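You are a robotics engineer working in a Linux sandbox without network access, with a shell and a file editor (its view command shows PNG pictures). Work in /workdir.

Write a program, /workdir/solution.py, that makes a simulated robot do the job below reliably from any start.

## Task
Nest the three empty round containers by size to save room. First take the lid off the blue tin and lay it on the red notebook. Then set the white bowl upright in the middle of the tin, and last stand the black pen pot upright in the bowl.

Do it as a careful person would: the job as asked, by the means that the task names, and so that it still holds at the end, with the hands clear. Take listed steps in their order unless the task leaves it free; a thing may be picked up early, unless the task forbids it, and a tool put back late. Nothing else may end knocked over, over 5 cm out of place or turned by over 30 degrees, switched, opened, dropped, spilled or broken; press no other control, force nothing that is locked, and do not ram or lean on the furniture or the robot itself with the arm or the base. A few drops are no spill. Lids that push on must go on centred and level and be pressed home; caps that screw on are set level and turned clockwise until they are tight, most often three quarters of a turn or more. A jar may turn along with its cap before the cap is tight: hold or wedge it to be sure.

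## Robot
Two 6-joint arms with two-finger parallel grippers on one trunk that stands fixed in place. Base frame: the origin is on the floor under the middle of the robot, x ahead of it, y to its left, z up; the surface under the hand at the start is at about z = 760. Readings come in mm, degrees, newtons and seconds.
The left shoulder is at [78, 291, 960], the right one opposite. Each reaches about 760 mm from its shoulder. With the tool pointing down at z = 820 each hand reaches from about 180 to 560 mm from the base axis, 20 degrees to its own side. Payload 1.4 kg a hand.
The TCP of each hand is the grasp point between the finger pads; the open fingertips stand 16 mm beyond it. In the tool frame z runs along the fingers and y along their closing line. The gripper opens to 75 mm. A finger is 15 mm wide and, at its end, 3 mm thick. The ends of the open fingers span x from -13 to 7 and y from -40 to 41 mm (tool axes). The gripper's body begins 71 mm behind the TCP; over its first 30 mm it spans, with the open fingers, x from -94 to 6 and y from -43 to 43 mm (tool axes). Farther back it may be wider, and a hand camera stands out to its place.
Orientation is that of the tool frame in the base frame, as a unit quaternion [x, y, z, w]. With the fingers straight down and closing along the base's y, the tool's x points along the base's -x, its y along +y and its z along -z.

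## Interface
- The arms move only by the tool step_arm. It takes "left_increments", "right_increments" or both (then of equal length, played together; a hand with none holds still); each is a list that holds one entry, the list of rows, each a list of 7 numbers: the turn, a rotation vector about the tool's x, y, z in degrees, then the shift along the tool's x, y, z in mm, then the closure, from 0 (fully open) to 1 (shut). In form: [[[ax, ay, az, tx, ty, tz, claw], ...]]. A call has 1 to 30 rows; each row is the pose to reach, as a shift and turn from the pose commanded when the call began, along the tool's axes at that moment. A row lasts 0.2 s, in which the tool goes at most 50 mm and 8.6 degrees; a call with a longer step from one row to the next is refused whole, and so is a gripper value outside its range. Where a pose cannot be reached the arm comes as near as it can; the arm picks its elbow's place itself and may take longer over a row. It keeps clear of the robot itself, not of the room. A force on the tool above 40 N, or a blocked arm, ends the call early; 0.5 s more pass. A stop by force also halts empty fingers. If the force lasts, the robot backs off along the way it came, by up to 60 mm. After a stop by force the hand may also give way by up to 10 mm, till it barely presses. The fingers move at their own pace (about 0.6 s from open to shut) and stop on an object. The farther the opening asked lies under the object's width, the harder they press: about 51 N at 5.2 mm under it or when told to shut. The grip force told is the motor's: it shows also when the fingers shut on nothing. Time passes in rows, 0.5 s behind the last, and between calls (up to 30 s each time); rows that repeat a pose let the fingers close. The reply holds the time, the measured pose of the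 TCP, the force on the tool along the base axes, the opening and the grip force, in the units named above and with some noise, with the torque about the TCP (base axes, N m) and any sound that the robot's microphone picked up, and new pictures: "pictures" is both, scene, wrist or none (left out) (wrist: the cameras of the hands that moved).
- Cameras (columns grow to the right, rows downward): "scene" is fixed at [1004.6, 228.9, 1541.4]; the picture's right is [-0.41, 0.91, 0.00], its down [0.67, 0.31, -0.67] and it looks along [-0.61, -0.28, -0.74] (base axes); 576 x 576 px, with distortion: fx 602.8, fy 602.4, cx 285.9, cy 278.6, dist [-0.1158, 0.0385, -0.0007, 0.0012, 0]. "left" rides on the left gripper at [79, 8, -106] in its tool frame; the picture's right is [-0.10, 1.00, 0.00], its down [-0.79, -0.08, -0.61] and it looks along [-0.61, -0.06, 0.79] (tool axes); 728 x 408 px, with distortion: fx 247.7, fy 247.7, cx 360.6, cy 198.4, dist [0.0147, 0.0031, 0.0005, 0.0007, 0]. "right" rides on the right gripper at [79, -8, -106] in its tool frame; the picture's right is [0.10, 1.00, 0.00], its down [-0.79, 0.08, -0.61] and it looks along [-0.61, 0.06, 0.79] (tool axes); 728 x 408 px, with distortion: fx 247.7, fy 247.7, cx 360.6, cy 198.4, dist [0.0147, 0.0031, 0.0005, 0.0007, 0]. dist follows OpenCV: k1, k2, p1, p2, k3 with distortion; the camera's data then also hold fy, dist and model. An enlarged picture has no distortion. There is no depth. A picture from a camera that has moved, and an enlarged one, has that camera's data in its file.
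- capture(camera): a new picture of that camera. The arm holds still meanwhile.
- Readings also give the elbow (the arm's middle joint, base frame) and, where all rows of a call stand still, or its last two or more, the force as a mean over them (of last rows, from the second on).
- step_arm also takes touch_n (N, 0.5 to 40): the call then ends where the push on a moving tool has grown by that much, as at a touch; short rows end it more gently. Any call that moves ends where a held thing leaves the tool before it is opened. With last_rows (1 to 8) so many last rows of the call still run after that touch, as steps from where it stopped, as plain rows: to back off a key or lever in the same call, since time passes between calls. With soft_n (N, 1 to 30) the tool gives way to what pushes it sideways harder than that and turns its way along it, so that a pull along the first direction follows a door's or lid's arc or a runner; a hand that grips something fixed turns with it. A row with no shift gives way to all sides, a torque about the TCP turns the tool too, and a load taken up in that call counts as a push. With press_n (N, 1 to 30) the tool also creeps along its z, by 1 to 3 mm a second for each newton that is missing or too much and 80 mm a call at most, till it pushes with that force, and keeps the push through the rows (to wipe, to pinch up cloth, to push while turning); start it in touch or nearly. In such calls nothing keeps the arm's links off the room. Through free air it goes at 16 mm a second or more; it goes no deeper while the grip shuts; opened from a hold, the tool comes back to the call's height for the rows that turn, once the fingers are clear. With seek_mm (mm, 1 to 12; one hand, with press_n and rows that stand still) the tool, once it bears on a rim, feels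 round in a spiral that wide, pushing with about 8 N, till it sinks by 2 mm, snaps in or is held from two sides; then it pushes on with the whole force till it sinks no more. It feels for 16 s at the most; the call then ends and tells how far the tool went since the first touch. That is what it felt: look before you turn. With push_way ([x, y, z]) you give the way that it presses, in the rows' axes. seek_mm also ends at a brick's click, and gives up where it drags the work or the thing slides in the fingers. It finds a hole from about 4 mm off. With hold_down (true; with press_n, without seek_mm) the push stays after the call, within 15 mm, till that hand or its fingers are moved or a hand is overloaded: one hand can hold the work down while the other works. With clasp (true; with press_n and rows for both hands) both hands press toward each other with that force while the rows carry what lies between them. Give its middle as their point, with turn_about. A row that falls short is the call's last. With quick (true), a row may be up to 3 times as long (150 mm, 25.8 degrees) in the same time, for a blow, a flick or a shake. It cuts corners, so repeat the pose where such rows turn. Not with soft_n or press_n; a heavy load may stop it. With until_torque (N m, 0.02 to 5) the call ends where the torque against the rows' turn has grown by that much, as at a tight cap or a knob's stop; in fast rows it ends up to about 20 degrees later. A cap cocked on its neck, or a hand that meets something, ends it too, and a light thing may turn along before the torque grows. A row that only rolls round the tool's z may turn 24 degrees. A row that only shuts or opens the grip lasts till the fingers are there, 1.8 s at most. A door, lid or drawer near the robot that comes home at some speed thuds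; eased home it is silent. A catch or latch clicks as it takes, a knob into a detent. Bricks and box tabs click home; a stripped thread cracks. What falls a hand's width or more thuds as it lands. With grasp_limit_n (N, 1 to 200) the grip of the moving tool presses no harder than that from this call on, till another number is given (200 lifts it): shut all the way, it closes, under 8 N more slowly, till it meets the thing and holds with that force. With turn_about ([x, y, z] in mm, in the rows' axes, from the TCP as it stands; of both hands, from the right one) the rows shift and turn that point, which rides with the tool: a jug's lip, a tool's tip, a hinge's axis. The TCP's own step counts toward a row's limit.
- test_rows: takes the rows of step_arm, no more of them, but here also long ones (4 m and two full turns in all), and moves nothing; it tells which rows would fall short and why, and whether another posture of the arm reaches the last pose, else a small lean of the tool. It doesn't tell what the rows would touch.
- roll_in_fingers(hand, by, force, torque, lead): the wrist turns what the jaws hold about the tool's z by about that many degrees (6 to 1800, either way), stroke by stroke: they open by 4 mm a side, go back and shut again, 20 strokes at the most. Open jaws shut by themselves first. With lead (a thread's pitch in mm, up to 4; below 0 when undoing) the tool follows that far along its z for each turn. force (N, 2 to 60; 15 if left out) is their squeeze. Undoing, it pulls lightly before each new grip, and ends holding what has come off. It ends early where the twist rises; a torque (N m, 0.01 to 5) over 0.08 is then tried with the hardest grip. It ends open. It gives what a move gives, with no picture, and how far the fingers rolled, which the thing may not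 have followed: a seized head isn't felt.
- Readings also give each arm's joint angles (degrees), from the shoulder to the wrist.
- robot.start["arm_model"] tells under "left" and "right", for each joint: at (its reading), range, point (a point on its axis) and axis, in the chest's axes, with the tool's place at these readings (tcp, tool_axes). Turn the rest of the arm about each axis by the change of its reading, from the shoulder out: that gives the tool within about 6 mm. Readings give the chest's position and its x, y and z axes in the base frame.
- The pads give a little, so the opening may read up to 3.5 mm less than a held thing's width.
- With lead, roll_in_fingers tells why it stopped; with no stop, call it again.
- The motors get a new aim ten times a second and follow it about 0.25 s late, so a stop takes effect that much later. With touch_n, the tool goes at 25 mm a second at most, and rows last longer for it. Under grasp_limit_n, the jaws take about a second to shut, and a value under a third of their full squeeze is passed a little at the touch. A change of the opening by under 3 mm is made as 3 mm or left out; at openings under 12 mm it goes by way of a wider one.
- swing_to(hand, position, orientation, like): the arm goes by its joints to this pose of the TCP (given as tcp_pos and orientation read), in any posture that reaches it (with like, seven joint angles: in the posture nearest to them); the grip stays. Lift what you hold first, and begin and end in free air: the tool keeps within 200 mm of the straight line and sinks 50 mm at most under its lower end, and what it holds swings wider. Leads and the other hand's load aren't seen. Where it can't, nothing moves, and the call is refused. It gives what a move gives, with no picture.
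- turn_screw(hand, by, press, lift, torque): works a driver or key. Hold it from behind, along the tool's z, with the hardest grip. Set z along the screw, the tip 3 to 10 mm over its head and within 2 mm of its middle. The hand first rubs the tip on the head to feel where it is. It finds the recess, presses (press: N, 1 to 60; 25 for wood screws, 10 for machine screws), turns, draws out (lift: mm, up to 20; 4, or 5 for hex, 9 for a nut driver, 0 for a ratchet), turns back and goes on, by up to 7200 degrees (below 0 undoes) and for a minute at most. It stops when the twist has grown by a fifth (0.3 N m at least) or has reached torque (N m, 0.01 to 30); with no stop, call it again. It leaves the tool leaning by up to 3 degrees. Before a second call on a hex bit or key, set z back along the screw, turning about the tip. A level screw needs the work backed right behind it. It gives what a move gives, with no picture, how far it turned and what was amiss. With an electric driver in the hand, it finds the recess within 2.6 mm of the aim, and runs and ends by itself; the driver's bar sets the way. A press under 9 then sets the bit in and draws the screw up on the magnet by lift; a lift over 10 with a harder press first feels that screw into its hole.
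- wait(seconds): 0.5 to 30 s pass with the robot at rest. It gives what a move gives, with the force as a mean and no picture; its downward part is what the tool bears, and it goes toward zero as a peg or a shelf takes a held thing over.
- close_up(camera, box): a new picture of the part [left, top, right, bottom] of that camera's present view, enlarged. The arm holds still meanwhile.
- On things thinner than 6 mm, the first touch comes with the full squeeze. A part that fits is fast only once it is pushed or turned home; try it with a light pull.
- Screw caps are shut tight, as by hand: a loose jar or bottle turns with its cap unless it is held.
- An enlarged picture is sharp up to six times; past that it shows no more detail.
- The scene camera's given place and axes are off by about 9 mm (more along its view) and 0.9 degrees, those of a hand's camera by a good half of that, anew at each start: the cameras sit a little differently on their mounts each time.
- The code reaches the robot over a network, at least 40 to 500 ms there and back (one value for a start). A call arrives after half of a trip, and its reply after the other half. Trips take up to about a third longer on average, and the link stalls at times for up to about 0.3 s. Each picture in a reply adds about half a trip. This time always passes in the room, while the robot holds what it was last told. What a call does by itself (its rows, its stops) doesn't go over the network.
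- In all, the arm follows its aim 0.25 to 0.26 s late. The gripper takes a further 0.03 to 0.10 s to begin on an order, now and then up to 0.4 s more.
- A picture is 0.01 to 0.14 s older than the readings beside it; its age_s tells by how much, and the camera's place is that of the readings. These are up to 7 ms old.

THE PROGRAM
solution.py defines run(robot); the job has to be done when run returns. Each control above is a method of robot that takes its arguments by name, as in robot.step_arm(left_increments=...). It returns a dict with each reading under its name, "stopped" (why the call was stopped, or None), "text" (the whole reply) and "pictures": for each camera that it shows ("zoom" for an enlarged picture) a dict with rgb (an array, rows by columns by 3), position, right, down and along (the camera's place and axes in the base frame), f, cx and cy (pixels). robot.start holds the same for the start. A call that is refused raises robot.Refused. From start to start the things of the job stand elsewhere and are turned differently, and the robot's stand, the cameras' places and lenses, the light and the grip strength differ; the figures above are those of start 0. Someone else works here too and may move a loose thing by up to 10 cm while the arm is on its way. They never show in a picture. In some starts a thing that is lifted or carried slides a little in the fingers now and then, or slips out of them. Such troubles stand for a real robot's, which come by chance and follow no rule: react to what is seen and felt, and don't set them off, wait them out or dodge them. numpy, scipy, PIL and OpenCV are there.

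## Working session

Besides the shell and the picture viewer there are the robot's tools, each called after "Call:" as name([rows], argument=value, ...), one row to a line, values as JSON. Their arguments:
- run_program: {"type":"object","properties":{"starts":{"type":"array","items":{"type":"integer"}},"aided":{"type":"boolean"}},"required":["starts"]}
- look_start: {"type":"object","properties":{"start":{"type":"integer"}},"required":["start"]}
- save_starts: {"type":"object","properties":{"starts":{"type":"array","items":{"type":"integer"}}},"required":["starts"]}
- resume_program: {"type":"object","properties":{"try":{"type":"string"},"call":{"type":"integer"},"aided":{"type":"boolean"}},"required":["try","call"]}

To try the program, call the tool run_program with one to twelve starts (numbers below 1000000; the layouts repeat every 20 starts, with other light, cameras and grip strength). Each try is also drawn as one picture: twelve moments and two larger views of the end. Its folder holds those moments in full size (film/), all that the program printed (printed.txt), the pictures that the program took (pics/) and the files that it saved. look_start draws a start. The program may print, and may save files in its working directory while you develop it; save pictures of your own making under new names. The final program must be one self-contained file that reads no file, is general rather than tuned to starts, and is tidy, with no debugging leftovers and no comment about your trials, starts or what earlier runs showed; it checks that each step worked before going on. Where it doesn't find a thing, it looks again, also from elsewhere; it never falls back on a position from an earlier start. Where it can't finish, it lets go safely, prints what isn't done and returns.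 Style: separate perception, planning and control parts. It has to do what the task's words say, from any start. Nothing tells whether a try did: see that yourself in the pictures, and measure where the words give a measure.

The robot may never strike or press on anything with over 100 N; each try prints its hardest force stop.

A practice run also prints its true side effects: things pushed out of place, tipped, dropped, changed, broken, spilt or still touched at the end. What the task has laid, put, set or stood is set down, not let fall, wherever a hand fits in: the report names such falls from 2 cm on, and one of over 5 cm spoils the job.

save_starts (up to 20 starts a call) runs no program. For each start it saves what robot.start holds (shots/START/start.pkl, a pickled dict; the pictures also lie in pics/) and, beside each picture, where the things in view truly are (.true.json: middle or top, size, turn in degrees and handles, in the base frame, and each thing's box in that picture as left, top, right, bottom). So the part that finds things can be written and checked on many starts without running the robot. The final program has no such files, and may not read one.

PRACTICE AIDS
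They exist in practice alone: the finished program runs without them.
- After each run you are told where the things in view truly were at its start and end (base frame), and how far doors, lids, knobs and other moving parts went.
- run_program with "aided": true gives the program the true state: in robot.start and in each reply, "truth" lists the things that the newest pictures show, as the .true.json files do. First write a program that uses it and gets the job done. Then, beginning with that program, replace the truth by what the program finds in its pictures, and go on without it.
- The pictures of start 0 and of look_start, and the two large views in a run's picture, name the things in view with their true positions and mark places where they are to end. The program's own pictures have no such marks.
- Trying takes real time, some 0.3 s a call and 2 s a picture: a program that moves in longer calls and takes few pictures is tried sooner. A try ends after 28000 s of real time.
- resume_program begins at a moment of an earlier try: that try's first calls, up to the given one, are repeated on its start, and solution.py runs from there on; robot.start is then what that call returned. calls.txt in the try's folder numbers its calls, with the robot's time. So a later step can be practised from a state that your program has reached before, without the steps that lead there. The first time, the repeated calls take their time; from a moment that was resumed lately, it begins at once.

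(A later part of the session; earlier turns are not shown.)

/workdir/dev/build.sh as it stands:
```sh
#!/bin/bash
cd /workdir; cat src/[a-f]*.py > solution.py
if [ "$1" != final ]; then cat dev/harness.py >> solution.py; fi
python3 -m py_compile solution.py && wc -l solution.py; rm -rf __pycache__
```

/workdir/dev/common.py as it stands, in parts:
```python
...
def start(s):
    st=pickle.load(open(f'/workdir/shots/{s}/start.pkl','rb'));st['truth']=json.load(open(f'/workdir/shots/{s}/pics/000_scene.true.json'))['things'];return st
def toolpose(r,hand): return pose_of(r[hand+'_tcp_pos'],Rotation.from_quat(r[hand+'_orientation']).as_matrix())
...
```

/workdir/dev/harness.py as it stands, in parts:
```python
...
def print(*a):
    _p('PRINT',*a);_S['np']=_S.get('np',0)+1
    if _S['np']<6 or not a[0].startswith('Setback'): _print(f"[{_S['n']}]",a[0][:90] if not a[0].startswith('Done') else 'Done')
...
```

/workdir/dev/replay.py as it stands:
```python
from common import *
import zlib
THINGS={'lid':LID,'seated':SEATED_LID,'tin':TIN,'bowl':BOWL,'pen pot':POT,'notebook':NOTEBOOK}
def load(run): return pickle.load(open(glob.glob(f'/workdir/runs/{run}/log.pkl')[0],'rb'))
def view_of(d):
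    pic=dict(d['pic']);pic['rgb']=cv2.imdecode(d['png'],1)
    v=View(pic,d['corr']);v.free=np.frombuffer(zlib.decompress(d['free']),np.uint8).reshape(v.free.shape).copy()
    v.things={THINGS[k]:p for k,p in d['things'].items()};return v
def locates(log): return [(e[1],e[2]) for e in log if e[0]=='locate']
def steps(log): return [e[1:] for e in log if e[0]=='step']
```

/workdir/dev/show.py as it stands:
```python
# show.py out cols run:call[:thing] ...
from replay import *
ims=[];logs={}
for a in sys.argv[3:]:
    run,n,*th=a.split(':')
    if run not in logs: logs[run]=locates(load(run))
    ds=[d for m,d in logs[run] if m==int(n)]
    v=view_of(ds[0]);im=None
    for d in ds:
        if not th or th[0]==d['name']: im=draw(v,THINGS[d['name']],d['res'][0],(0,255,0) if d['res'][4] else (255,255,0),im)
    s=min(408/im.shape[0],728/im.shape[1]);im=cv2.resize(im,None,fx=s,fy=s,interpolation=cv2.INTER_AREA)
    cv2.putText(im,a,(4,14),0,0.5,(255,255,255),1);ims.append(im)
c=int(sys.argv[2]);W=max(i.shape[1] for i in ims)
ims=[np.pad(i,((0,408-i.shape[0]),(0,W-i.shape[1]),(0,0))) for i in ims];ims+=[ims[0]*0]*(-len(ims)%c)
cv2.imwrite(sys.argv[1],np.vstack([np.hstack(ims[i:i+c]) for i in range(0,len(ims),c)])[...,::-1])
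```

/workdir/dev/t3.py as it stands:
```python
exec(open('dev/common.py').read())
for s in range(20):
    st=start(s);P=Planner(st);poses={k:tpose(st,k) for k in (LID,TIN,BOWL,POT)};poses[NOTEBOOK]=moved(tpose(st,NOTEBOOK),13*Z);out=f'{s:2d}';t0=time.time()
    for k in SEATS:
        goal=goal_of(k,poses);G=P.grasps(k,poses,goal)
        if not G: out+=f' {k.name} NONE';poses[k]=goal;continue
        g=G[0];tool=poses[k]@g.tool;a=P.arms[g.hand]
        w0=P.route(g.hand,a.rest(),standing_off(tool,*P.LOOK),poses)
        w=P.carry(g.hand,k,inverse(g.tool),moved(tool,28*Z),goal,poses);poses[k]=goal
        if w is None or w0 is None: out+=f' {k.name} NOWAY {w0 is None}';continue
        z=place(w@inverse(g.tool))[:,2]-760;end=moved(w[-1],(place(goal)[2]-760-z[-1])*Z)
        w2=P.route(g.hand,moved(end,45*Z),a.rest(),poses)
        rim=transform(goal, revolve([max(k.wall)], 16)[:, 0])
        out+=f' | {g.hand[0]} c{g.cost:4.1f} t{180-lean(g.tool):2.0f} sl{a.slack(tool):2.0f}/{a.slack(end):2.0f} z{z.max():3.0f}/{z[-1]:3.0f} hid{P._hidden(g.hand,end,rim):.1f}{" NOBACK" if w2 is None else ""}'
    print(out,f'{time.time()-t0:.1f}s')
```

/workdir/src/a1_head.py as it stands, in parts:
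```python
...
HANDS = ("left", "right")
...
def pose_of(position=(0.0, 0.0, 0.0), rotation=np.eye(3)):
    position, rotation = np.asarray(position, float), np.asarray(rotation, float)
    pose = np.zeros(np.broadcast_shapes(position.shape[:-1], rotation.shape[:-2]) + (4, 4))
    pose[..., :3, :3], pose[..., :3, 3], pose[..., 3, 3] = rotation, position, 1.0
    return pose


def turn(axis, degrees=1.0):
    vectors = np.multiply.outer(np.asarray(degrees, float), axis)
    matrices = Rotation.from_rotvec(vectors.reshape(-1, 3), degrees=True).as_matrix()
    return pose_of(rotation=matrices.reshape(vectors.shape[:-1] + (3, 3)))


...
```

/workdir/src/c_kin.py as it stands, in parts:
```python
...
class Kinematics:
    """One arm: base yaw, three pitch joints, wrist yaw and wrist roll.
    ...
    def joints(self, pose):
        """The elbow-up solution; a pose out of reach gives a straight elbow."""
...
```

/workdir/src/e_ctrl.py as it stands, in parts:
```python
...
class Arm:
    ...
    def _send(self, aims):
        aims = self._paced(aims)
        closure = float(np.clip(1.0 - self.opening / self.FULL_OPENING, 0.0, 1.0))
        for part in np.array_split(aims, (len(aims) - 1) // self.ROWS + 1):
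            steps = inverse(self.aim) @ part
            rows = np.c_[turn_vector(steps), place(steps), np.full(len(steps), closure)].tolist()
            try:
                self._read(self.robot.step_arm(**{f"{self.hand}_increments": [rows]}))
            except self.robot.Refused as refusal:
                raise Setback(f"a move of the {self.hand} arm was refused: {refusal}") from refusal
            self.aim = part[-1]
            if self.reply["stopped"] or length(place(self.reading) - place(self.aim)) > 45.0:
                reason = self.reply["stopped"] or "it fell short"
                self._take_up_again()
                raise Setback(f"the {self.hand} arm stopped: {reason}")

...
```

```bash
cd /workdir && sed -n '47,64p' runs/008_start7/trace.txt | cut -c1-200; python3 - <<'EOF'
import pickle
for e in pickle.load(open('/workdir/runs/008_start7/log.pkl','rb')):
    if e[0]=='step' and 61<=e[1]<=67: print(e[1],e[3]['right_gripper_width'],e[3]['right_finger_force'],e[3]['right_tcp_pos'],e[3]['right_force'])
EOF
for s in 0 2 3 4 6 8 9 10 11 12; do echo $s $(grep "set_fingers (0.0" runs/008_start$s/trace.txt | sed 's/.*width//' | head -5); done
sed -i 's#exec(open(.dev/common.py.).read())#from common import *#' dev/t3.py; dev/build.sh; cd dev; python3 t3.py; python3 show.py /tmp/a.png 2 008_start7:58 008_start7:65
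```

```text
[50 79s]   survey []tin [ 474.4 -116.1  760. ] 0.0; lid [ 322.  -326.8  774.5] 0.6; bowl [687.  -21.9 760. ] 0.0; pen pot [ 714.  -268.1  760. ] 0.0; notebook [ 320. -328.  773.] 0.0;
[50 79s] pick_up bowl
[50 79s]   grasps [('right', 2.5, 40), ('right', 2.6, 40), ('left', 2.6, 46)]
[52 90s]   locate right bowl OK [689.9 -20.6 763.3] lean 1.3 d [1.4 1.5 3.3] dt 1.3 seen 0.58 sup 1.00 sc 2.33 0.2s T [687. -11. 794.] foot 760.0 tilt 0
[52 90s]   learn right err [-0.7 -0.1  0.5 -0.6 -0.   0.6 -5.4 -3.1  0.2]
[53 94s]   settle [640.  -91.1 864.3] miss [-0.6  0.5  0.3] [-0.1  0.  -0.2] slack 21
[54 94s]   locate right bowl OK [688.3 -24.5 761.1] lean 0.4 d [ 1.1 -2.3  1.1] dt 0.4 seen 0.59 sup 1.00 sc 1.71 0.1s T [687. -11. 794.] foot 760.0 tilt 0
[54 94s]   learn right err [-0.7 -0.   0.5 -0.7  0.3  0.6 -5.7 -2.7  0.1]
[55 97s]   settle [646.6 -83.8 825.3] miss [-1.5 -0.4 -1. ] [ 0.2  0.3 -0.3] slack 19
[56 97s]   locate right bowl OK [686.5 -18.6 760. ] lean 0.5 d [-0.6  2.7  0. ] dt 0.5 seen 0.94 sup 0.84 sc 1.61 0.2s T [687. -11. 794.] foot 760.0 tilt 0
[56 97s]   learn right err [-0.7 -0.1  0.5 -0.5 -0.1  0.5 -5.4 -3.3  0.2]
[61 107s]   settle [644.7 -83.8 819.8] miss [-3.4 -0.3 -6.5] [ 0.5  0.4 -0.5] slack 19
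[62 109s]   set_fingers (0.0,) width 8.8
[64 114s]   settle [642.3 -86.6 842.9] miss [-2.  -2.4 -1.6] [ 1.1  0.3 -0.8] slack 15
[65 114s]   locate right bowl OK [678.4 -31.  776.3] lean 3.8 d [-6.  -2.5 -5.4] dt 2.8 seen 0.87 sup 0.79 sc 1.62 0.1s T [678. -18. 809.] foot 768.0 tilt 4
[66 114s]   locate scene bowl OK [676.4 -30.4 774.8] lean 3.6 d [-1.1  0.1 -1.5] dt 0.8 seen 0.90 sup 1.00 sc 2.67 0.2s T [678. -18. 809.] foot 768.0 tilt 4
[66 114s]   learn right err [-0.8 -0.1  0.5 -0.1  0.2  0.7 -5.1 -2.9  0.3]
[66 114s] set_down tin
61 45.0 0.0 [647.2, -73.1, 821.2] [6.6, 2.7, -0.8]
62 8.8 53.9 [646.9, -73.5, 820.9] [-0.9, -0.8, 0.0]
63 3.2 53.1 [636.1, -78.4, 835.7] [-0.9, -1.9, -3.8]
64 3.0 52.5 [644.7, -76.0, 844.3] [-3.4, -2.2, -3.2]
67 0.0 40.6 [601.9, -99.6, 903.0] [-0.9, 0.4, -1.0]
0 19.8 3.0 6.2
2 20.0 4.1 4.1 4.9
3 19.6 3.4 3.8
4 20.0 4.2 4.6
6 19.8 3.6 4.8
8 20.0 3.8 4.1
9 19.9 3.5 5.1 5.1
10 20.1 4.8 3.6 4.8 4.9
11 19.7 4.2 4.5
12 19.8 9.7
1505 solution.py
 0 | r c 1.1 t22 sl49/33 z 78/ 38 hid0.1 | l c 0.5 t19 sl31/49 z 76/ 75 hid0.1 | r c 6.9 t68 sl14/52 z 99/ 99 hid0.1 0.7s
 1 | r c 1.0 t22 sl48/38 z 78/ 38 hid0.1 | l c 0.7 t16 sl37/35 z 76/ 75 hid0.1 | l c 5.6 t64 sl18/66 z 99/ 99 hid0.2 0.8s
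 2 | r c 1.5 t22 sl42/34 z 78/ 38 hid0.2 | l c 3.5 t53 sl23/71 z 76/ 75 hid0.1 | r c 4.6 t55 sl17/56 z 99/ 99 hid0.2 0.7s
 3 | r c 0.9 t 8 sl41/33 z 78/ 38 hid0.1 | l c 0.5 t19 sl51/53 z 76/ 75 hid0.1 | r c 2.3 t40 sl22/45 z 99/ 99 hid0.1 0.9s
 4 | r c 1.0 t22 sl51/44 z 78/ 38 hid0.2 | l c 1.0 t19 sl20/38 z 76/ 75 hid0.1 | r c 2.6 t45 sl30/64 z 99/ 99 hid0.2 0.8s
 5 | r c 1.0 t 8 sl41/33 z 78/ 38 hid0.2 | l c 0.4 t19 sl55/48 z 76/ 75 hid0.1 | r c 2.4 t40 sl25/44 z 99/ 99 hid0.2 0.9s
 6 | r c 1.5 t15 sl33/30 z 76/ 38 hid0.2 | l c 0.5 t19 sl36/49 z 76/ 75 hid0.1 | r c 4.6 t60 sl23/48 z 99/ 99 hid0.1 0.7s
 7 | r c 1.0 t15 sl43/35 z 78/ 38 hid0.2 | l c 3.4 t53 sl24/74 z 76/ 75 hid0.1 | r c 3.6 t50 sl20/49 z 99/ 99 hid0.2 0.7s
 8 | r c 1.0 t15 sl44/30 z 78/ 38 hid0.1 | l c 0.5 t19 sl35/51 z 76/ 75 hid0.1 | r c 1.3 t30 sl30/63 z100/ 99 hid0.1 0.9s
 9 | r c 0.9 t22 sl55/34 z 77/ 38 hid0.1 | r c 0.4 t19 sl50/55 z 76/ 75 hid0.1 | l c 4.7 t60 sl47/35 z 99/ 99 hid0.2 0.8s
10 | r c 0.7 t 8 sl42/38 z 77/ 38 hid0.1 | l c 0.5 t19 sl54/48 z 76/ 75 hid0.1 | r c 2.1 t40 sl28/44 z 99/ 99 hid0.1 0.8s
11 | r c 0.9 t15 sl47/42 z 79/ 53 hid0.2 | l c 0.4 t16 sl49/43 z 76/ 75 hid0.1 | r c 3.2 t50 sl29/45 z 99/ 99 hid0.1 0.7s
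12 | r c 1.1 t15 sl44/31 z 78/ 38 hid0.1 | l c 0.7 t19 sl28/54 z 77/ 75 hid0.1 | r c 4.1 t55 sl21/42 z 99/ 99 hid0.1 0.8s
13 | r c 0.8 t15 sl44/44 z 78/ 38 hid0.2 | l c 2.5 t46 sl25/71 z 76/ 75 hid0.1 | r c 1.6 t35 sl36/67 z100/ 99 hid0.1 0.7s
14 | r c 0.9 t15 sl46/45 z 78/ 38 hid0.2 | l c 0.4 t19 sl56/47 z 76/ 75 hid0.1 | r c 1.3 t30 sl31/61 z 99/ 99 hid0.1 0.8s
15 | r c 0.8 t15 sl46/35 z 77/ 38 hid0.1 | l c 0.5 t19 sl58/47 z 76/ 75 hid0.1 | r c 1.9 t35 sl24/62 z 99/ 99 hid0.2 0.8s
16 | r c 1.0 t 8 sl39/33 z 78/ 38 hid0.1 | l c 3.1 t46 sl17/75 z 76/ 75 hid0.1 | r c 0.9 t20 sl35/51 z 99/ 99 hid0.2 0.7s
17 | r c 0.8 t15 sl47/44 z 78/ 38 hid0.2 | l c 2.8 t46 sl22/59 z 76/ 75 hid0.1 | r c 1.5 t30 sl25/62 z 99/ 99 hid0.1 0.6s
18 | r c 1.0 t15 sl43/32 z 77/ 38 hid0.1 | l c 1.9 t40 sl27/66 z 76/ 75 hid0.1 | r c 6.5 t68 sl16/34 z 99/ 99 hid0.1 0.6s
19 | l c 0.8 t15 sl57/32 z 76/ 38 hid0.2 | l c 0.3 t16 sl54/52 z 76/ 75 hid0.1 | l c 1.7 t35 sl32/41 z 99/ 99 hid0.2 0.7sTraceback (most recent call last):
  File "/workdir/dev/show.py", line 8, in <module>
    v=view_of(ds[0]);im=None
              ~~^^^
IndexError: list index out of range
```

```bash
cd /workdir && cat > dev/t15.py <<'EOF'
from replay import *
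import os
import matplotlib;matplotlib.use('Agg');import matplotlib.pyplot as plt
EOF
python3 -c "import matplotlib" 2>&1; cat > dev/t15.py <<'EOF'
from replay import *
import os
rows=[]
for run in sorted(glob.glob('/workdir/runs/'+sys.argv[1]+'*')):
    run=os.path.basename(run);s=int(run.split('start')[1]);log=load(run);st=start(s%20)
    if s in(2,5): continue
    for hand in HANDS:
        k=Kinematics(hand,st);aim=toolpose(st,hand);prev=k.joints(aim)
        for n,kw,rep in steps(log):
            if hand+'_increments' not in kw: continue
            R=np.array(kw[hand+'_increments'][0]);r=R[-1];a0=k.joints(aim);aim=aim@pose_of(r[3:6])@turn(r[:3])
            q=k.joints(toolpose(rep,hand));a=k.joints(aim)
            if r[6]<1: rows.append((s,n,len(R),a-prev,a-q,a0-prev,q))
            if s==7 and 55<=n<=62: print(n,len(R),'pre',(a-prev).round(2),'post',(a-q).round(2),'q',q.round(1))
            prev=q
            if rep['stopped']: break
pre=np.array([r[3] for r in rows]);post=np.array([r[4] for r in rows]);N=np.array([r[2] for r in rows])
small=np.abs(pre).max(1)<3
im=np.full((800,1200,3),255,np.uint8)
for j in range(6):
    ox,oy=200+400*(j%3),200+400*(j//3)
    for t in(-1,0,1): cv2.line(im,(ox-190,oy+t*100),(ox+190,oy+t*100),(200,200,200));cv2.line(im,(ox+t*60,oy-190),(ox+t*60,oy+190),(200,200,200))
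    for p,o,sm in zip(pre[:,j],post[:,j],small): cv2.circle(im,(int(ox+60*np.clip(p,-3-np.random.rand()*.2,3+np.random.rand()*.2)),int(oy-100*o)),2,(0,0,255) if sm else (255,0,0),-1)
    cv2.putText(im,f'joint {j}',(ox-190,oy-170),0,.6,(0,0,0))
cv2.imwrite('/tmp/a.png',im)
EOF
cd dev; python3 t15.py 008
```

```text
Traceback (most recent call last):
  File "<string>", line 1, in <module>
    import matplotlib
ModuleNotFoundError: No module named 'matplotlib'
55 10 pre [ 0.5  6.3 -2.8 -3.2 -1.   0.8] post [ 0.2  0.7 -0.3 -0.5 -0.5  0.5] q [ 23.2  67.5  40.6  37.2 -20.2  50.7]
57 4 pre [ 0.3  0.7 -0.3 -1.   0.2  0.9] post [ 0.2  0.2  0.8 -0.8  0.1  0.2] q [ 23.3  68.   39.5  37.  -20.2  51.3]
58 4 pre [ 0.2 -1.4  2.8 -1.   0.5 -0.8] post [ 0.1 -1.   0.5 -0.2  0.4 -0.1] q [ 23.4  67.6  41.8  36.2 -20.1  50.7]
59 5 pre [-0.1 -1.1 -1.6  1.   0.5  0.9] post [-0.  -0.9 -0.6  0.2  0.3  0.1] q [ 23.3  67.5  40.8  37.  -20.   51.5]
60 3 pre [ 0.1 -0.5 -0.8 -0.7 -0.1 -1. ] post [ 0.1 -0.7  0.1 -0.4 -0.  -0.5] q [ 23.2  67.6  39.9  36.7 -20.   50.9]
61 4 pre [ 0.3 -0.8  1.6 -0.2 -0.4 -0.2] post [ 0.1 -0.8 -0.2  0.2 -0.2 -0.1] q [ 23.4  67.5  41.8  36.3 -20.1  50.8]
62 4 pre [ 0.1 -0.8 -0.2  0.2 -0.2 -0.1] post [ 0.1 -0.8 -0.1 -0.  -0.2 -0.1] q [ 23.4  67.6  41.6  36.5 -20.1  50.8]
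```

View /tmp/a.png

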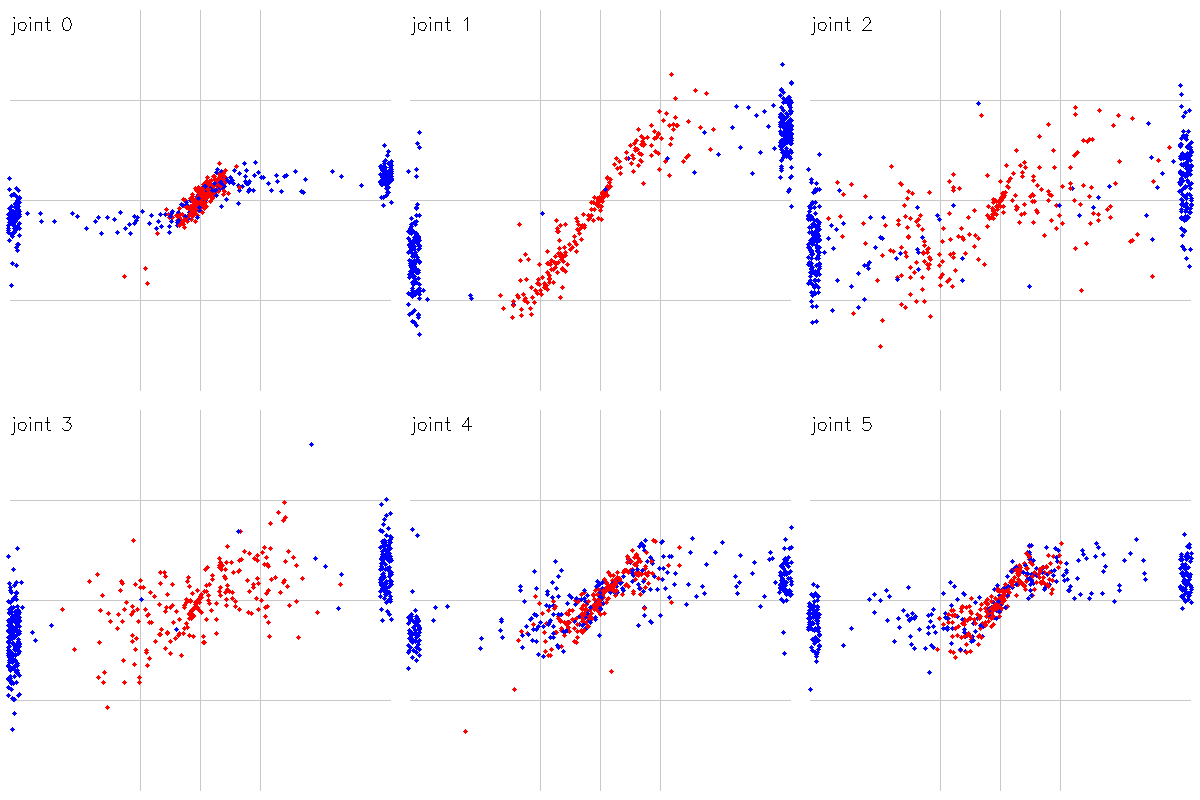

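```bash
cd /workdir; ls; ls src dev runs; wc -l src/*; cat src/a1_head.py src/a2_things.py
```

```text
dev
pics
runs
shots
solution.py
src
start0
dev:
a.png
b.png
build.sh
calib.py
calib2.py
common.py
ex1.py
ex2.py
ex3.py
fing.py
fing2.py
finger.pkl
harness.py
kin0.py
kin1.py
lib0.py
m0.png
m12.png
m18.png
m6.png
mock.py
mont.py
old
poses.pkl
replay.py
shape.pkl
show.py
sum.py
t1.py
t10.py
t11.py
t12.py
t13.py
t14.py
t15.py
t2.py
t3.py
t4.py
t5.py
t6.py
t7.py
t8.py
t9.py
things0.py
v2
w.png

runs:
002_start0
003_start0
004_start0
004_start1
004_start10
004_start11
004_start14
004_start18
004_start19
004_start2
004_start4
004_start5
004_start7
005_start0
005_start1
005_start11
005_start18
005_start19
005_start2
005_start5
005_start7
006_start1
007_start1
008_start0
008_start10
008_start11
008_start12
008_start2
008_start3
008_start4
008_start5
008_start6
008_start7
008_start8
008_start9

src:
a1_head.py
a2_things.py
b_perc.py
b_z_eyes.py
c_kin.py
d_plan.py
e_ctrl.py
f_job.py
  100 src/a1_head.py
   79 src/a2_things.py
  429 src/b_perc.py
  125 src/b_z_eyes.py
  103 src/c_kin.py
  232 src/d_plan.py
  134 src/e_ctrl.py
  227 src/f_job.py
 1429 total
"""Nest the containers: lid onto the notebook, bowl into the tin, pen pot into the bowl.

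Lengths are in mm, angles in degrees, poses are 4 x 4 matrices in the base frame.
A round thing's frame has its origin in the middle of its underside and z along its axis.
"""
from dataclasses import dataclass, field, replace

import cv2
import numpy as np
from scipy import linalg, ndimage
from scipy.spatial.transform import Rotation

TABLE_Z = 760.0
HANDS = ("left", "right")


class Setback(Exception):
    """A step did not work out; the job looks again and starts that step anew."""


# ======================================================================================
# Geometry
# ======================================================================================

X, Y, Z = np.eye(3)


def pose_of(position=(0.0, 0.0, 0.0), rotation=np.eye(3)):
    position, rotation = np.asarray(position, float), np.asarray(rotation, float)
    pose = np.zeros(np.broadcast_shapes(position.shape[:-1], rotation.shape[:-2]) + (4, 4))
    pose[..., :3, :3], pose[..., :3, 3], pose[..., 3, 3] = rotation, position, 1.0
    return pose


def turn(axis, degrees=1.0):
    vectors = np.multiply.outer(np.asarray(degrees, float), axis)
    matrices = Rotation.from_rotvec(vectors.reshape(-1, 3), degrees=True).as_matrix()
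    return pose_of(rotation=matrices.reshape(vectors.shape[:-1] + (3, 3)))


def turn_vector(pose):
    return Rotation.from_matrix(pose[..., :3, :3]).as_rotvec(degrees=True)


def inverse(pose):
    return np.linalg.inv(pose)


def place(pose):
    return pose[..., :3, 3]


def moved(pose, offset):
    return pose_of(offset) @ pose


def transform(pose, points):
    return points @ np.swapaxes(pose[..., :3, :3], -1, -2) + place(pose)[..., None, :]


def length(vectors):
    return np.linalg.norm(vectors, axis=-1)


def level_distance(first, second):
    return length((place(first) - place(second))[..., :2])


def unit(vectors):
    return vectors / np.maximum(length(vectors), 1e-9)[..., None]


def angle_between(first, second):
    return np.degrees(np.arctan2(length(np.cross(first, second)), np.sum(first * second, -1)))


def lean(pose):
    return angle_between(pose[..., :3, 2], Z)


def aligned(pose, axis):
    """The pose turned the shortest way, about its origin, till its z lies along the axis."""
    swing = turn(unit(np.cross(pose[:3, 2], axis)), angle_between(pose[:3, 2], axis))
    return pose_of(place(pose), swing[:3, :3] @ pose[:3, :3])


def blend(first, last, shares):
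    """Poses on the straight way between two poses."""
    shares = np.asarray(shares, float)
    rotations = first @ turn(turn_vector(inverse(first) @ last), shares)
    positions = place(first) + np.multiply.outer(shares, place(last) - place(first))
    return pose_of(positions, rotations[..., :3, :3])


def revolve(profile, count):
    """Points on the surface that a list of (radius, height) sweeps about z."""
    profile = np.asarray(profile, float)
    angles = np.linspace(0.0, 2 * np.pi, count, endpoint=False)[:, None]
    return np.stack(np.broadcast_arrays(profile[:, 0] * np.cos(angles),
                                        profile[:, 0] * np.sin(angles), profile[:, 1]), -1)


# ======================================================================================
# The things
# ======================================================================================

@dataclass(frozen=True, eq=False)
class Thing:
    """A thing's shape. Profiles and sections are lists of (radius, height) about its z.

    wall is its shell and rim the height of its widest part. A camera sees edges around its
    solids, along both sides of its rings, at the flanks of its tubes and along its lines.
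    Fallen, it may lean by up to most_lean.
    """
    name: str
    wall: tuple = ()
    rim: float = 0.0
    solids: tuple = ()
    rings: tuple = ()
    tubes: tuple = ()
    lines: tuple = ()
    colour: str = "grey"
    newtons: float = 0.0
    most_lean: float = 0.0

    def middle(self, pose):
        """The middle of the rim when the thing has that pose."""
        return place(pose) + self.rim * pose[..., :3, 2]

    def surface(self, pose, count=20):
        return transform(pose, revolve(self.wall, count).reshape(-1, 3))


def band(inner, outer, low, high):
    return (inner, low), (outer, low), (outer, high), (inner, high)


LID_SEAT = 36.0
LID_TOP = ((80.2, 0.0), (80.2, 12.2), (79.7, 14.2), (78.3, 15.6), (76.4, 16.1))
LID_KNOB = ((6.0, 25.9), (8.8, 28.0), (9.5, 30.5), (8.8, 33.0), (7.0, 34.0))
BOWL_SIDE = ((34.0, 0.0), (51.0, 16.0), (55.0, 20.5), (58.4, 25.0), (62.1, 30.0), (65.3, 35.0), (67.9, 40.0),
             (70.1, 45.0), (71.8, 50.0), (73.1, 55.0), (74.2, 60.5), (75.0, 66.3), (74.7, 66.7))

LID = Thing("lid", ((80, 0), (80, 16), (10, 16), (10, 34), (0, 34)), 16.0,
            solids=(LID_TOP, LID_KNOB), colour="blue", newtons=0.65, most_lean=45.0)
SEATED_LID = replace(LID, solids=(((76.8, -LID_SEAT), (77.9, 1.0 - LID_SEAT)) + LID_TOP, LID_KNOB), most_lean=0.0)
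TIN = Thing("tin", ((0, 0), (78, 0), (78, 50)), 50.0, solids=(((76.8, 0.0), (77.9, 1.0), (77.9, 50.0)),),
            rings=(band(77.0, 77.9, 49.5, 50.0),), colour="blue")
BOWL = Thing("bowl", ((0, 0), (34, 0), (58, 25), (70, 45), (75, 67)), 67.0,
             solids=(BOWL_SIDE,), colour="white", newtons=3.5, most_lean=60.0)
POT = Thing("pen pot", ((0, 0), (41, 0), (41, 49), (41, 97)), 94.0, tubes=((40.0, 8.0, 88.0),),
            rings=(band(38.1, 40.8, 89.9, 96.4), band(39.6, 40.9, 0.2, 5.9)), newtons=1.3, most_lean=90.0)
NOTEBOOK = Thing("notebook", ((0, 0), (125, 0)))
NOTEBOOK_SIZE, NOTEBOOK_TOP = np.array([150.0, 210.0]), TABLE_Z + 13.0

SEATS = {LID: NOTEBOOK, BOWL: TIN, POT: BOWL}
SEAT_HEIGHTS = {LID: 0.0, BOWL: 7.0, POT: 14.0}

FINGER_EDGE = np.array([(-28.3, 0.5, -13.1), (-17.8, -0.1, 0.0), (-9.1, -0.1, 9.7), (-4.7, -0.1, 14.4), (5.3, 0.0, 14.8),
                        (6.0, 2.6, 15.2), (5.8, 5.1, 2.8), (5.8, 7.7, -12.2), (5.8, 11.9, -22.3), (5.6, 17.6, -35.3)])
FINGER_BASE = np.array([(7.0, 0.0, -70.0), (7.0, 30.0, -70.0), (-60.0, 0.0, -50.0), (-60.0, 22.0, -50.0)])


def standing_height(shape):
    return TABLE_Z + (LID_SEAT if shape is SEATED_LID else 0.0)


def is_over_its_seat(thing, pose, poses):
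    seat = SEATS.get(thing)
    return seat in poses and level_distance(pose, poses[seat]) < (85.0 if thing is LID else 45.0)


def without(poses, *things):
    return {thing: pose for thing, pose in poses.items() if thing not in things}


def both_fingers(points, opening):
    """Points of one finger, with y counted from its pad, on both fingers in the tool frame."""
    return tuple((points + opening / 2 * Y) * (1, side, 1) for side in (-1, 1))
```

```bash
cd /workdir; cat src/c_kin.py src/e_ctrl.py
```

```text
# ======================================================================================
# Planning
# ======================================================================================

class Kinematics:
    """One arm: base yaw, three pitch joints, wrist yaw and wrist roll.

    error is what the readings miss, as far as it is known: six joint angles and a shift.
    doubt is its covariance. The compliance of the joints is in degrees to the newton metre.
    """

    SHOULDER, UPPER_ARM, FOREARM, WRIST = 20.0, 264.0, (245.0, 0.0, 60.0), 74.0
    TOOL, SPAN = (166.35, 0.0, -44.0), 514.0
    LOW = np.array([-140.0, -86.0, 22.0, -87.0, -87.0, -117.0])
    HIGH = np.array([140.0, 116.0, 173.0, 87.0, 87.0, 117.0])
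    COMPLIANCE = np.array([0.5, 0.5, 0.6, 5.7, 5.2, 4.8])
    DOUBT = np.diag([0.6, 0.9, 0.9, 2.0, 2.0, 1.5, 7.0, 7.0, 3.0]) ** 2

    def __init__(self, hand, start):
        self.hand = hand
        axis_x, axis_y, _ = start["arm_model"][hand]["point"][0]
        self.base = np.asarray(start["chest position"], float) + (axis_x, axis_y, 0.0)
        self.error, self.doubt = np.zeros(9), self.DOUBT

    def forget(self):
        self.error, self.doubt = np.zeros(9), self.DOUBT

    def frames(self, joints):
        """The frames of the elbow, the forearm's end, the wrist's centre and the tool."""
        q = np.moveaxis(np.asarray(joints, float) + self.error[:6], -1, 0)
        shoulder = pose_of(self.base + self.error[6:]) @ turn(Z, q[0]) @ pose_of(self.SHOULDER * X) @ turn(Y, q[1])
        elbow = shoulder @ pose_of(self.UPPER_ARM * Z) @ turn(Y, q[2] - 90.0)
        forearm = elbow @ pose_of(self.FOREARM) @ turn(Y, q[3])
        wrist = forearm @ pose_of(self.WRIST * X) @ turn(Z, q[4])
        return elbow, forearm, wrist, wrist @ turn(X, q[5]) @ pose_of(self.TOOL) @ turn(Y, 90.0)

    def pose(self, joints):
        return self.frames(joints)[-1]

    def _wrist(self, pose):
        """The yaw, the wrist's pitch, yaw and roll, and how far out and up the forearm has to end."""
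        centre = place(pose) - self.TOOL[0] * pose[..., :3, 2] + self.TOOL[2] * pose[..., :3, 0]
        x, y, z = np.moveaxis(centre - self.base - self.error[6:], -1, 0)
        yaw = np.arctan2(y, x)
        local = turn(Z, -np.degrees(yaw)) @ pose
        along, across = local[..., :3, 2], local[..., :3, 1]
        swing = np.arcsin(np.clip(along[..., 1], -1.0, 1.0))
        pitch = np.arctan2(-along[..., 2], along[..., 0])
        level = np.stack([-np.sin(swing) * np.cos(pitch), np.cos(swing), np.sin(swing) * np.sin(pitch)], -1)
        roll = np.arctan2(np.sum(np.cross(level, across) * along, -1), np.sum(level * across, -1))
        return (yaw, pitch, swing, roll,
                np.hypot(x, y) - self.SHOULDER - self.WRIST * np.cos(pitch), z + self.WRIST * np.sin(pitch))

    def joints(self, pose):
        """The elbow-up solution; a pose out of reach gives a straight elbow."""
        yaw, pitch, swing, roll, out, up = self._wrist(pose)
        upper, lower = self.UPPER_ARM, length(self.FOREARM)
        bend = np.arccos(np.clip((out ** 2 + up ** 2 - upper ** 2 - lower ** 2) / (2 * upper * lower), -1, 1))
        shoulder = np.arctan2(out, up) - np.arctan2(lower * np.sin(bend), upper + lower * np.cos(bend))
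        elbow = bend + np.arctan2(self.FOREARM[2], self.FOREARM[0])
        angles = np.stack([yaw, shoulder, elbow, pitch - shoulder - elbow + np.pi / 2, swing, roll], -1)
        return np.degrees(angles) - self.error[:6]

    def slack(self, pose):
        """How many degrees the tightest joint stays off its limit; 1.5 mm of reach count as one."""
        joints = self.joints(pose)
        stretch = (self.SPAN - np.hypot(*self._wrist(pose)[4:])) / 1.5
        return np.minimum(np.minimum(joints - self.LOW, self.HIGH - joints).min(-1), stretch)

    def drawn_in(self, pose):
        """The pose, drawn level toward the shoulder as far as it takes to reach it."""
        yaw, _, _, _, out, up = self._wrist(pose)
        beyond = np.maximum(out - np.sqrt(np.maximum((self.SPAN - 1.0) ** 2 - up ** 2, 0.0)), 0.0)
        return moved(pose, -beyond[..., None] * turn(Z, np.degrees(yaw))[..., :3, 0])

    def sag(self, joints, newtons, point):
        """How far a weight at that point of the tool frame bends each joint."""
        heights = transform(self.pose(joints + np.eye(7, 6)), point[None])[:, 0, 2]
        return -self.COMPLIANCE * newtons * np.degrees(heights[:6] - heights[6]) / 1000.0

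    def rest(self):
        """A high, folded pose to the arm's own side."""
        return self.pose([np.sign(self.base[1]) * 35.0, 3.0, 92.0, 78.0, 0.0, 0.0])

    def outlooks(self):
        """High poses from which the hand's camera sees much of the table."""
        return self.pose([(np.sign(self.base[1]) * yaw, 32.0, 62.0, 80.0, 0.0, 0.0) for yaw in (5.0, -25.0)])

    def learn(self, joints, thing, relative, pose, noise, afresh):
        """Kalman update by a thing that has the known pose and is posed so relative to the tool."""
        def miss(error):
            self.error = error
            here = self.pose(joints) @ relative
            return np.r_[thing.middle(here) - thing.middle(pose), np.degrees(here[:3, 2] - pose[:3, 2])]

        error, doubt = self.error, self.DOUBT if afresh else self.doubt + 0.01 * self.DOUBT
        missing = miss(error)
        slopes = np.stack([10 * (miss(error + 0.1 * step) - missing) for step in np.eye(9)], -1)
        gain = doubt @ slopes.T @ inverse(slopes @ doubt @ slopes.T + noise)
        self.error, self.doubt = error - gain @ missing, doubt - gain @ slopes @ doubt




# ======================================================================================
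# Control
# ======================================================================================

class Arm:
    """Moves one arm along poses, making up for the sag and the friction of its soft joints."""

    FRICTION = np.array([0.16, 0.52, 0.4, 0.3, 0.28, 0.26])
    FULL_OPENING = 75.0
    ROWS = 28

    def __init__(self, robot, kinematics):
        self.robot, self.kinematics, self.hand = robot, kinematics, kinematics.hand
        self.nominal = Kinematics(self.hand, robot.start)
        self._read(robot.start)
        self.aim, self.opening = self.reading, self.width
        self.way = np.zeros(6)
        self.bear()

    @property
    def pose(self):
        """Where the tool truly is, as far as that is known."""
        return self.kinematics.pose(self.joints)

    @property
    def holds_something(self):
        return self.opening == 0.0 and 1.0 < self.width < 26.0

    def bear(self, newtons=0.0, point=np.zeros(3)):
        """From now on, reckon with that weight at that point of the tool frame."""
        self.burden, self.trim = (newtons, point), np.zeros(6)

    def _read(self, reply):
        self.reply = reply
        self.reading = pose_of(reply[f"{self.hand}_tcp_pos"],
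                               Rotation.from_quat(reply[f"{self.hand}_orientation"]).as_matrix())
        self.joints = self.nominal.joints(self.reading)
        self.width = float(reply[f"{self.hand}_gripper_width"])

    def _aim_for(self, joints):
        """The pose to command for the joints to come to those angles."""
        return self.nominal.pose(joints + self.trim + self.way * self.FRICTION - self.nominal.sag(joints, *self.burden))

    def _paced(self, aims):
        """The same aims, with more between them where a step would be too long for one row."""
        paced, before = [], self.aim
        for aim in aims:
            step = inverse(before) @ aim
            count = int(max(length(place(step)) / 46.0, length(turn_vector(step)) / 8.0)) + 1
            paced += list(blend(before, aim, np.arange(1, count + 1) / count))
            before = aim
        return paced

    def _send(self, aims):
        aims = self._paced(aims)
        closure = float(np.clip(1.0 - self.opening / self.FULL_OPENING, 0.0, 1.0))
        for part in np.array_split(aims, (len(aims) - 1) // self.ROWS + 1):
            steps = inverse(self.aim) @ part
            rows = np.c_[turn_vector(steps), place(steps), np.full(len(steps), closure)].tolist()
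            try:
                self._read(self.robot.step_arm(**{f"{self.hand}_increments": [rows]}))
            except self.robot.Refused as refusal:
                raise Setback(f"a move of the {self.hand} arm was refused: {refusal}") from refusal
            self.aim = part[-1]
            if self.reply["stopped"] or length(place(self.reading) - place(self.aim)) > 45.0:
                reason = self.reply["stopped"] or "it fell short"
                self._take_up_again()
                raise Setback(f"the {self.hand} arm stopped: {reason}")

    def _take_up_again(self):
        """After a stop the commanded pose is unknown: command the pose that was read."""
        self.bear(*self.burden if self.holds_something else ())
        self.way = np.zeros(6)
        self.aim = self._aim_for(self.joints)
        try:
            self._read(self.robot.swing_to(
                hand=self.hand, position=place(self.aim).tolist(),
                orientation=Rotation.from_matrix(self.aim[:3, :3]).as_quat().tolist(),
                like=list(self.reply[f"{self.hand}_joint angles"])))
        except self.robot.Refused:
            self.aim = self.reading

    def _play(self, poses, trim):
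        joints = np.vstack([self.joints, self.kinematics.joints(self.kinematics.drawn_in(poses))])
        aims = []
        for before, after in zip(joints[:-1], joints[1:]):
            self.way = np.clip(self.way + (after - before) / 0.12, -1.0, 1.0)
            aims.append(self._aim_for(after))
        self._send(aims + aims[-1:])
        if trim:
            self.trim = np.clip(self.trim + 0.7 * (joints[-1] - self.joints), -1.2, 1.2)

    def follow(self, poses, speed=30.0, trim=True):
        """Go through the poses, easing in and out; speed is the longest step of a row."""
        poses = np.concatenate([self.pose[None], np.reshape(poses, (-1, 4, 4))])
        steps = inverse(poses[:-1]) @ poses[1:]
        effort = np.maximum(length(place(steps)), 5.5 * length(turn_vector(steps))) / speed
        run = np.r_[0.0, np.cumsum(effort + 1e-6)]
        calls = int(run[-1] * np.pi / 2 / (self.ROWS - 4)) + 1
        rows = int(run[-1] * np.pi / 2 / calls) + 2
        eased = (1 - np.cos(np.pi * np.arange(1, rows + 1) / rows)) / 2
        for call in range(calls):
            at = np.interp((call + eased) / calls * run[-1], run, np.arange(len(run)))
            index = np.minimum(at.astype(int), len(steps) - 1)
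            self._play(np.array([blend(poses[i], poses[i + 1], share) for i, share in zip(index, at - index)]), trim)

    def settle(self, pose, speed=10.0, within=1.0):
        """Go to the pose and correct what the readings say is still missing."""
        pose = self.kinematics.drawn_in(pose)
        for _ in range(5):
            self.follow(pose, speed)
            miss = inverse(pose) @ self.pose
            if length(place(miss)) < within and length(turn_vector(miss)) < 0.6 * within:
                break

    def set_fingers(self, opening):
        self.opening = opening
        self._send([self.aim] * 4)

    def unload(self):
        """Let the load sink onto what is under it, so that nothing springs when the fingers open."""
        self.bear()
        self.way = np.zeros(6)
        for _ in range(4):
            before = self.reading
            self._send(blend(self.aim, before, [0.3, 0.7, 1.0, 1.0]))
            if length(place(self.reading) - place(before)) < 1.5:
                break

    def learn(self, thing, relative, known, noise, afresh=False):
        """Take in that a thing, seen so relative to the tool, has the known pose."""
        self.kinematics.learn(self.joints, thing, relative, known, noise, afresh)
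```

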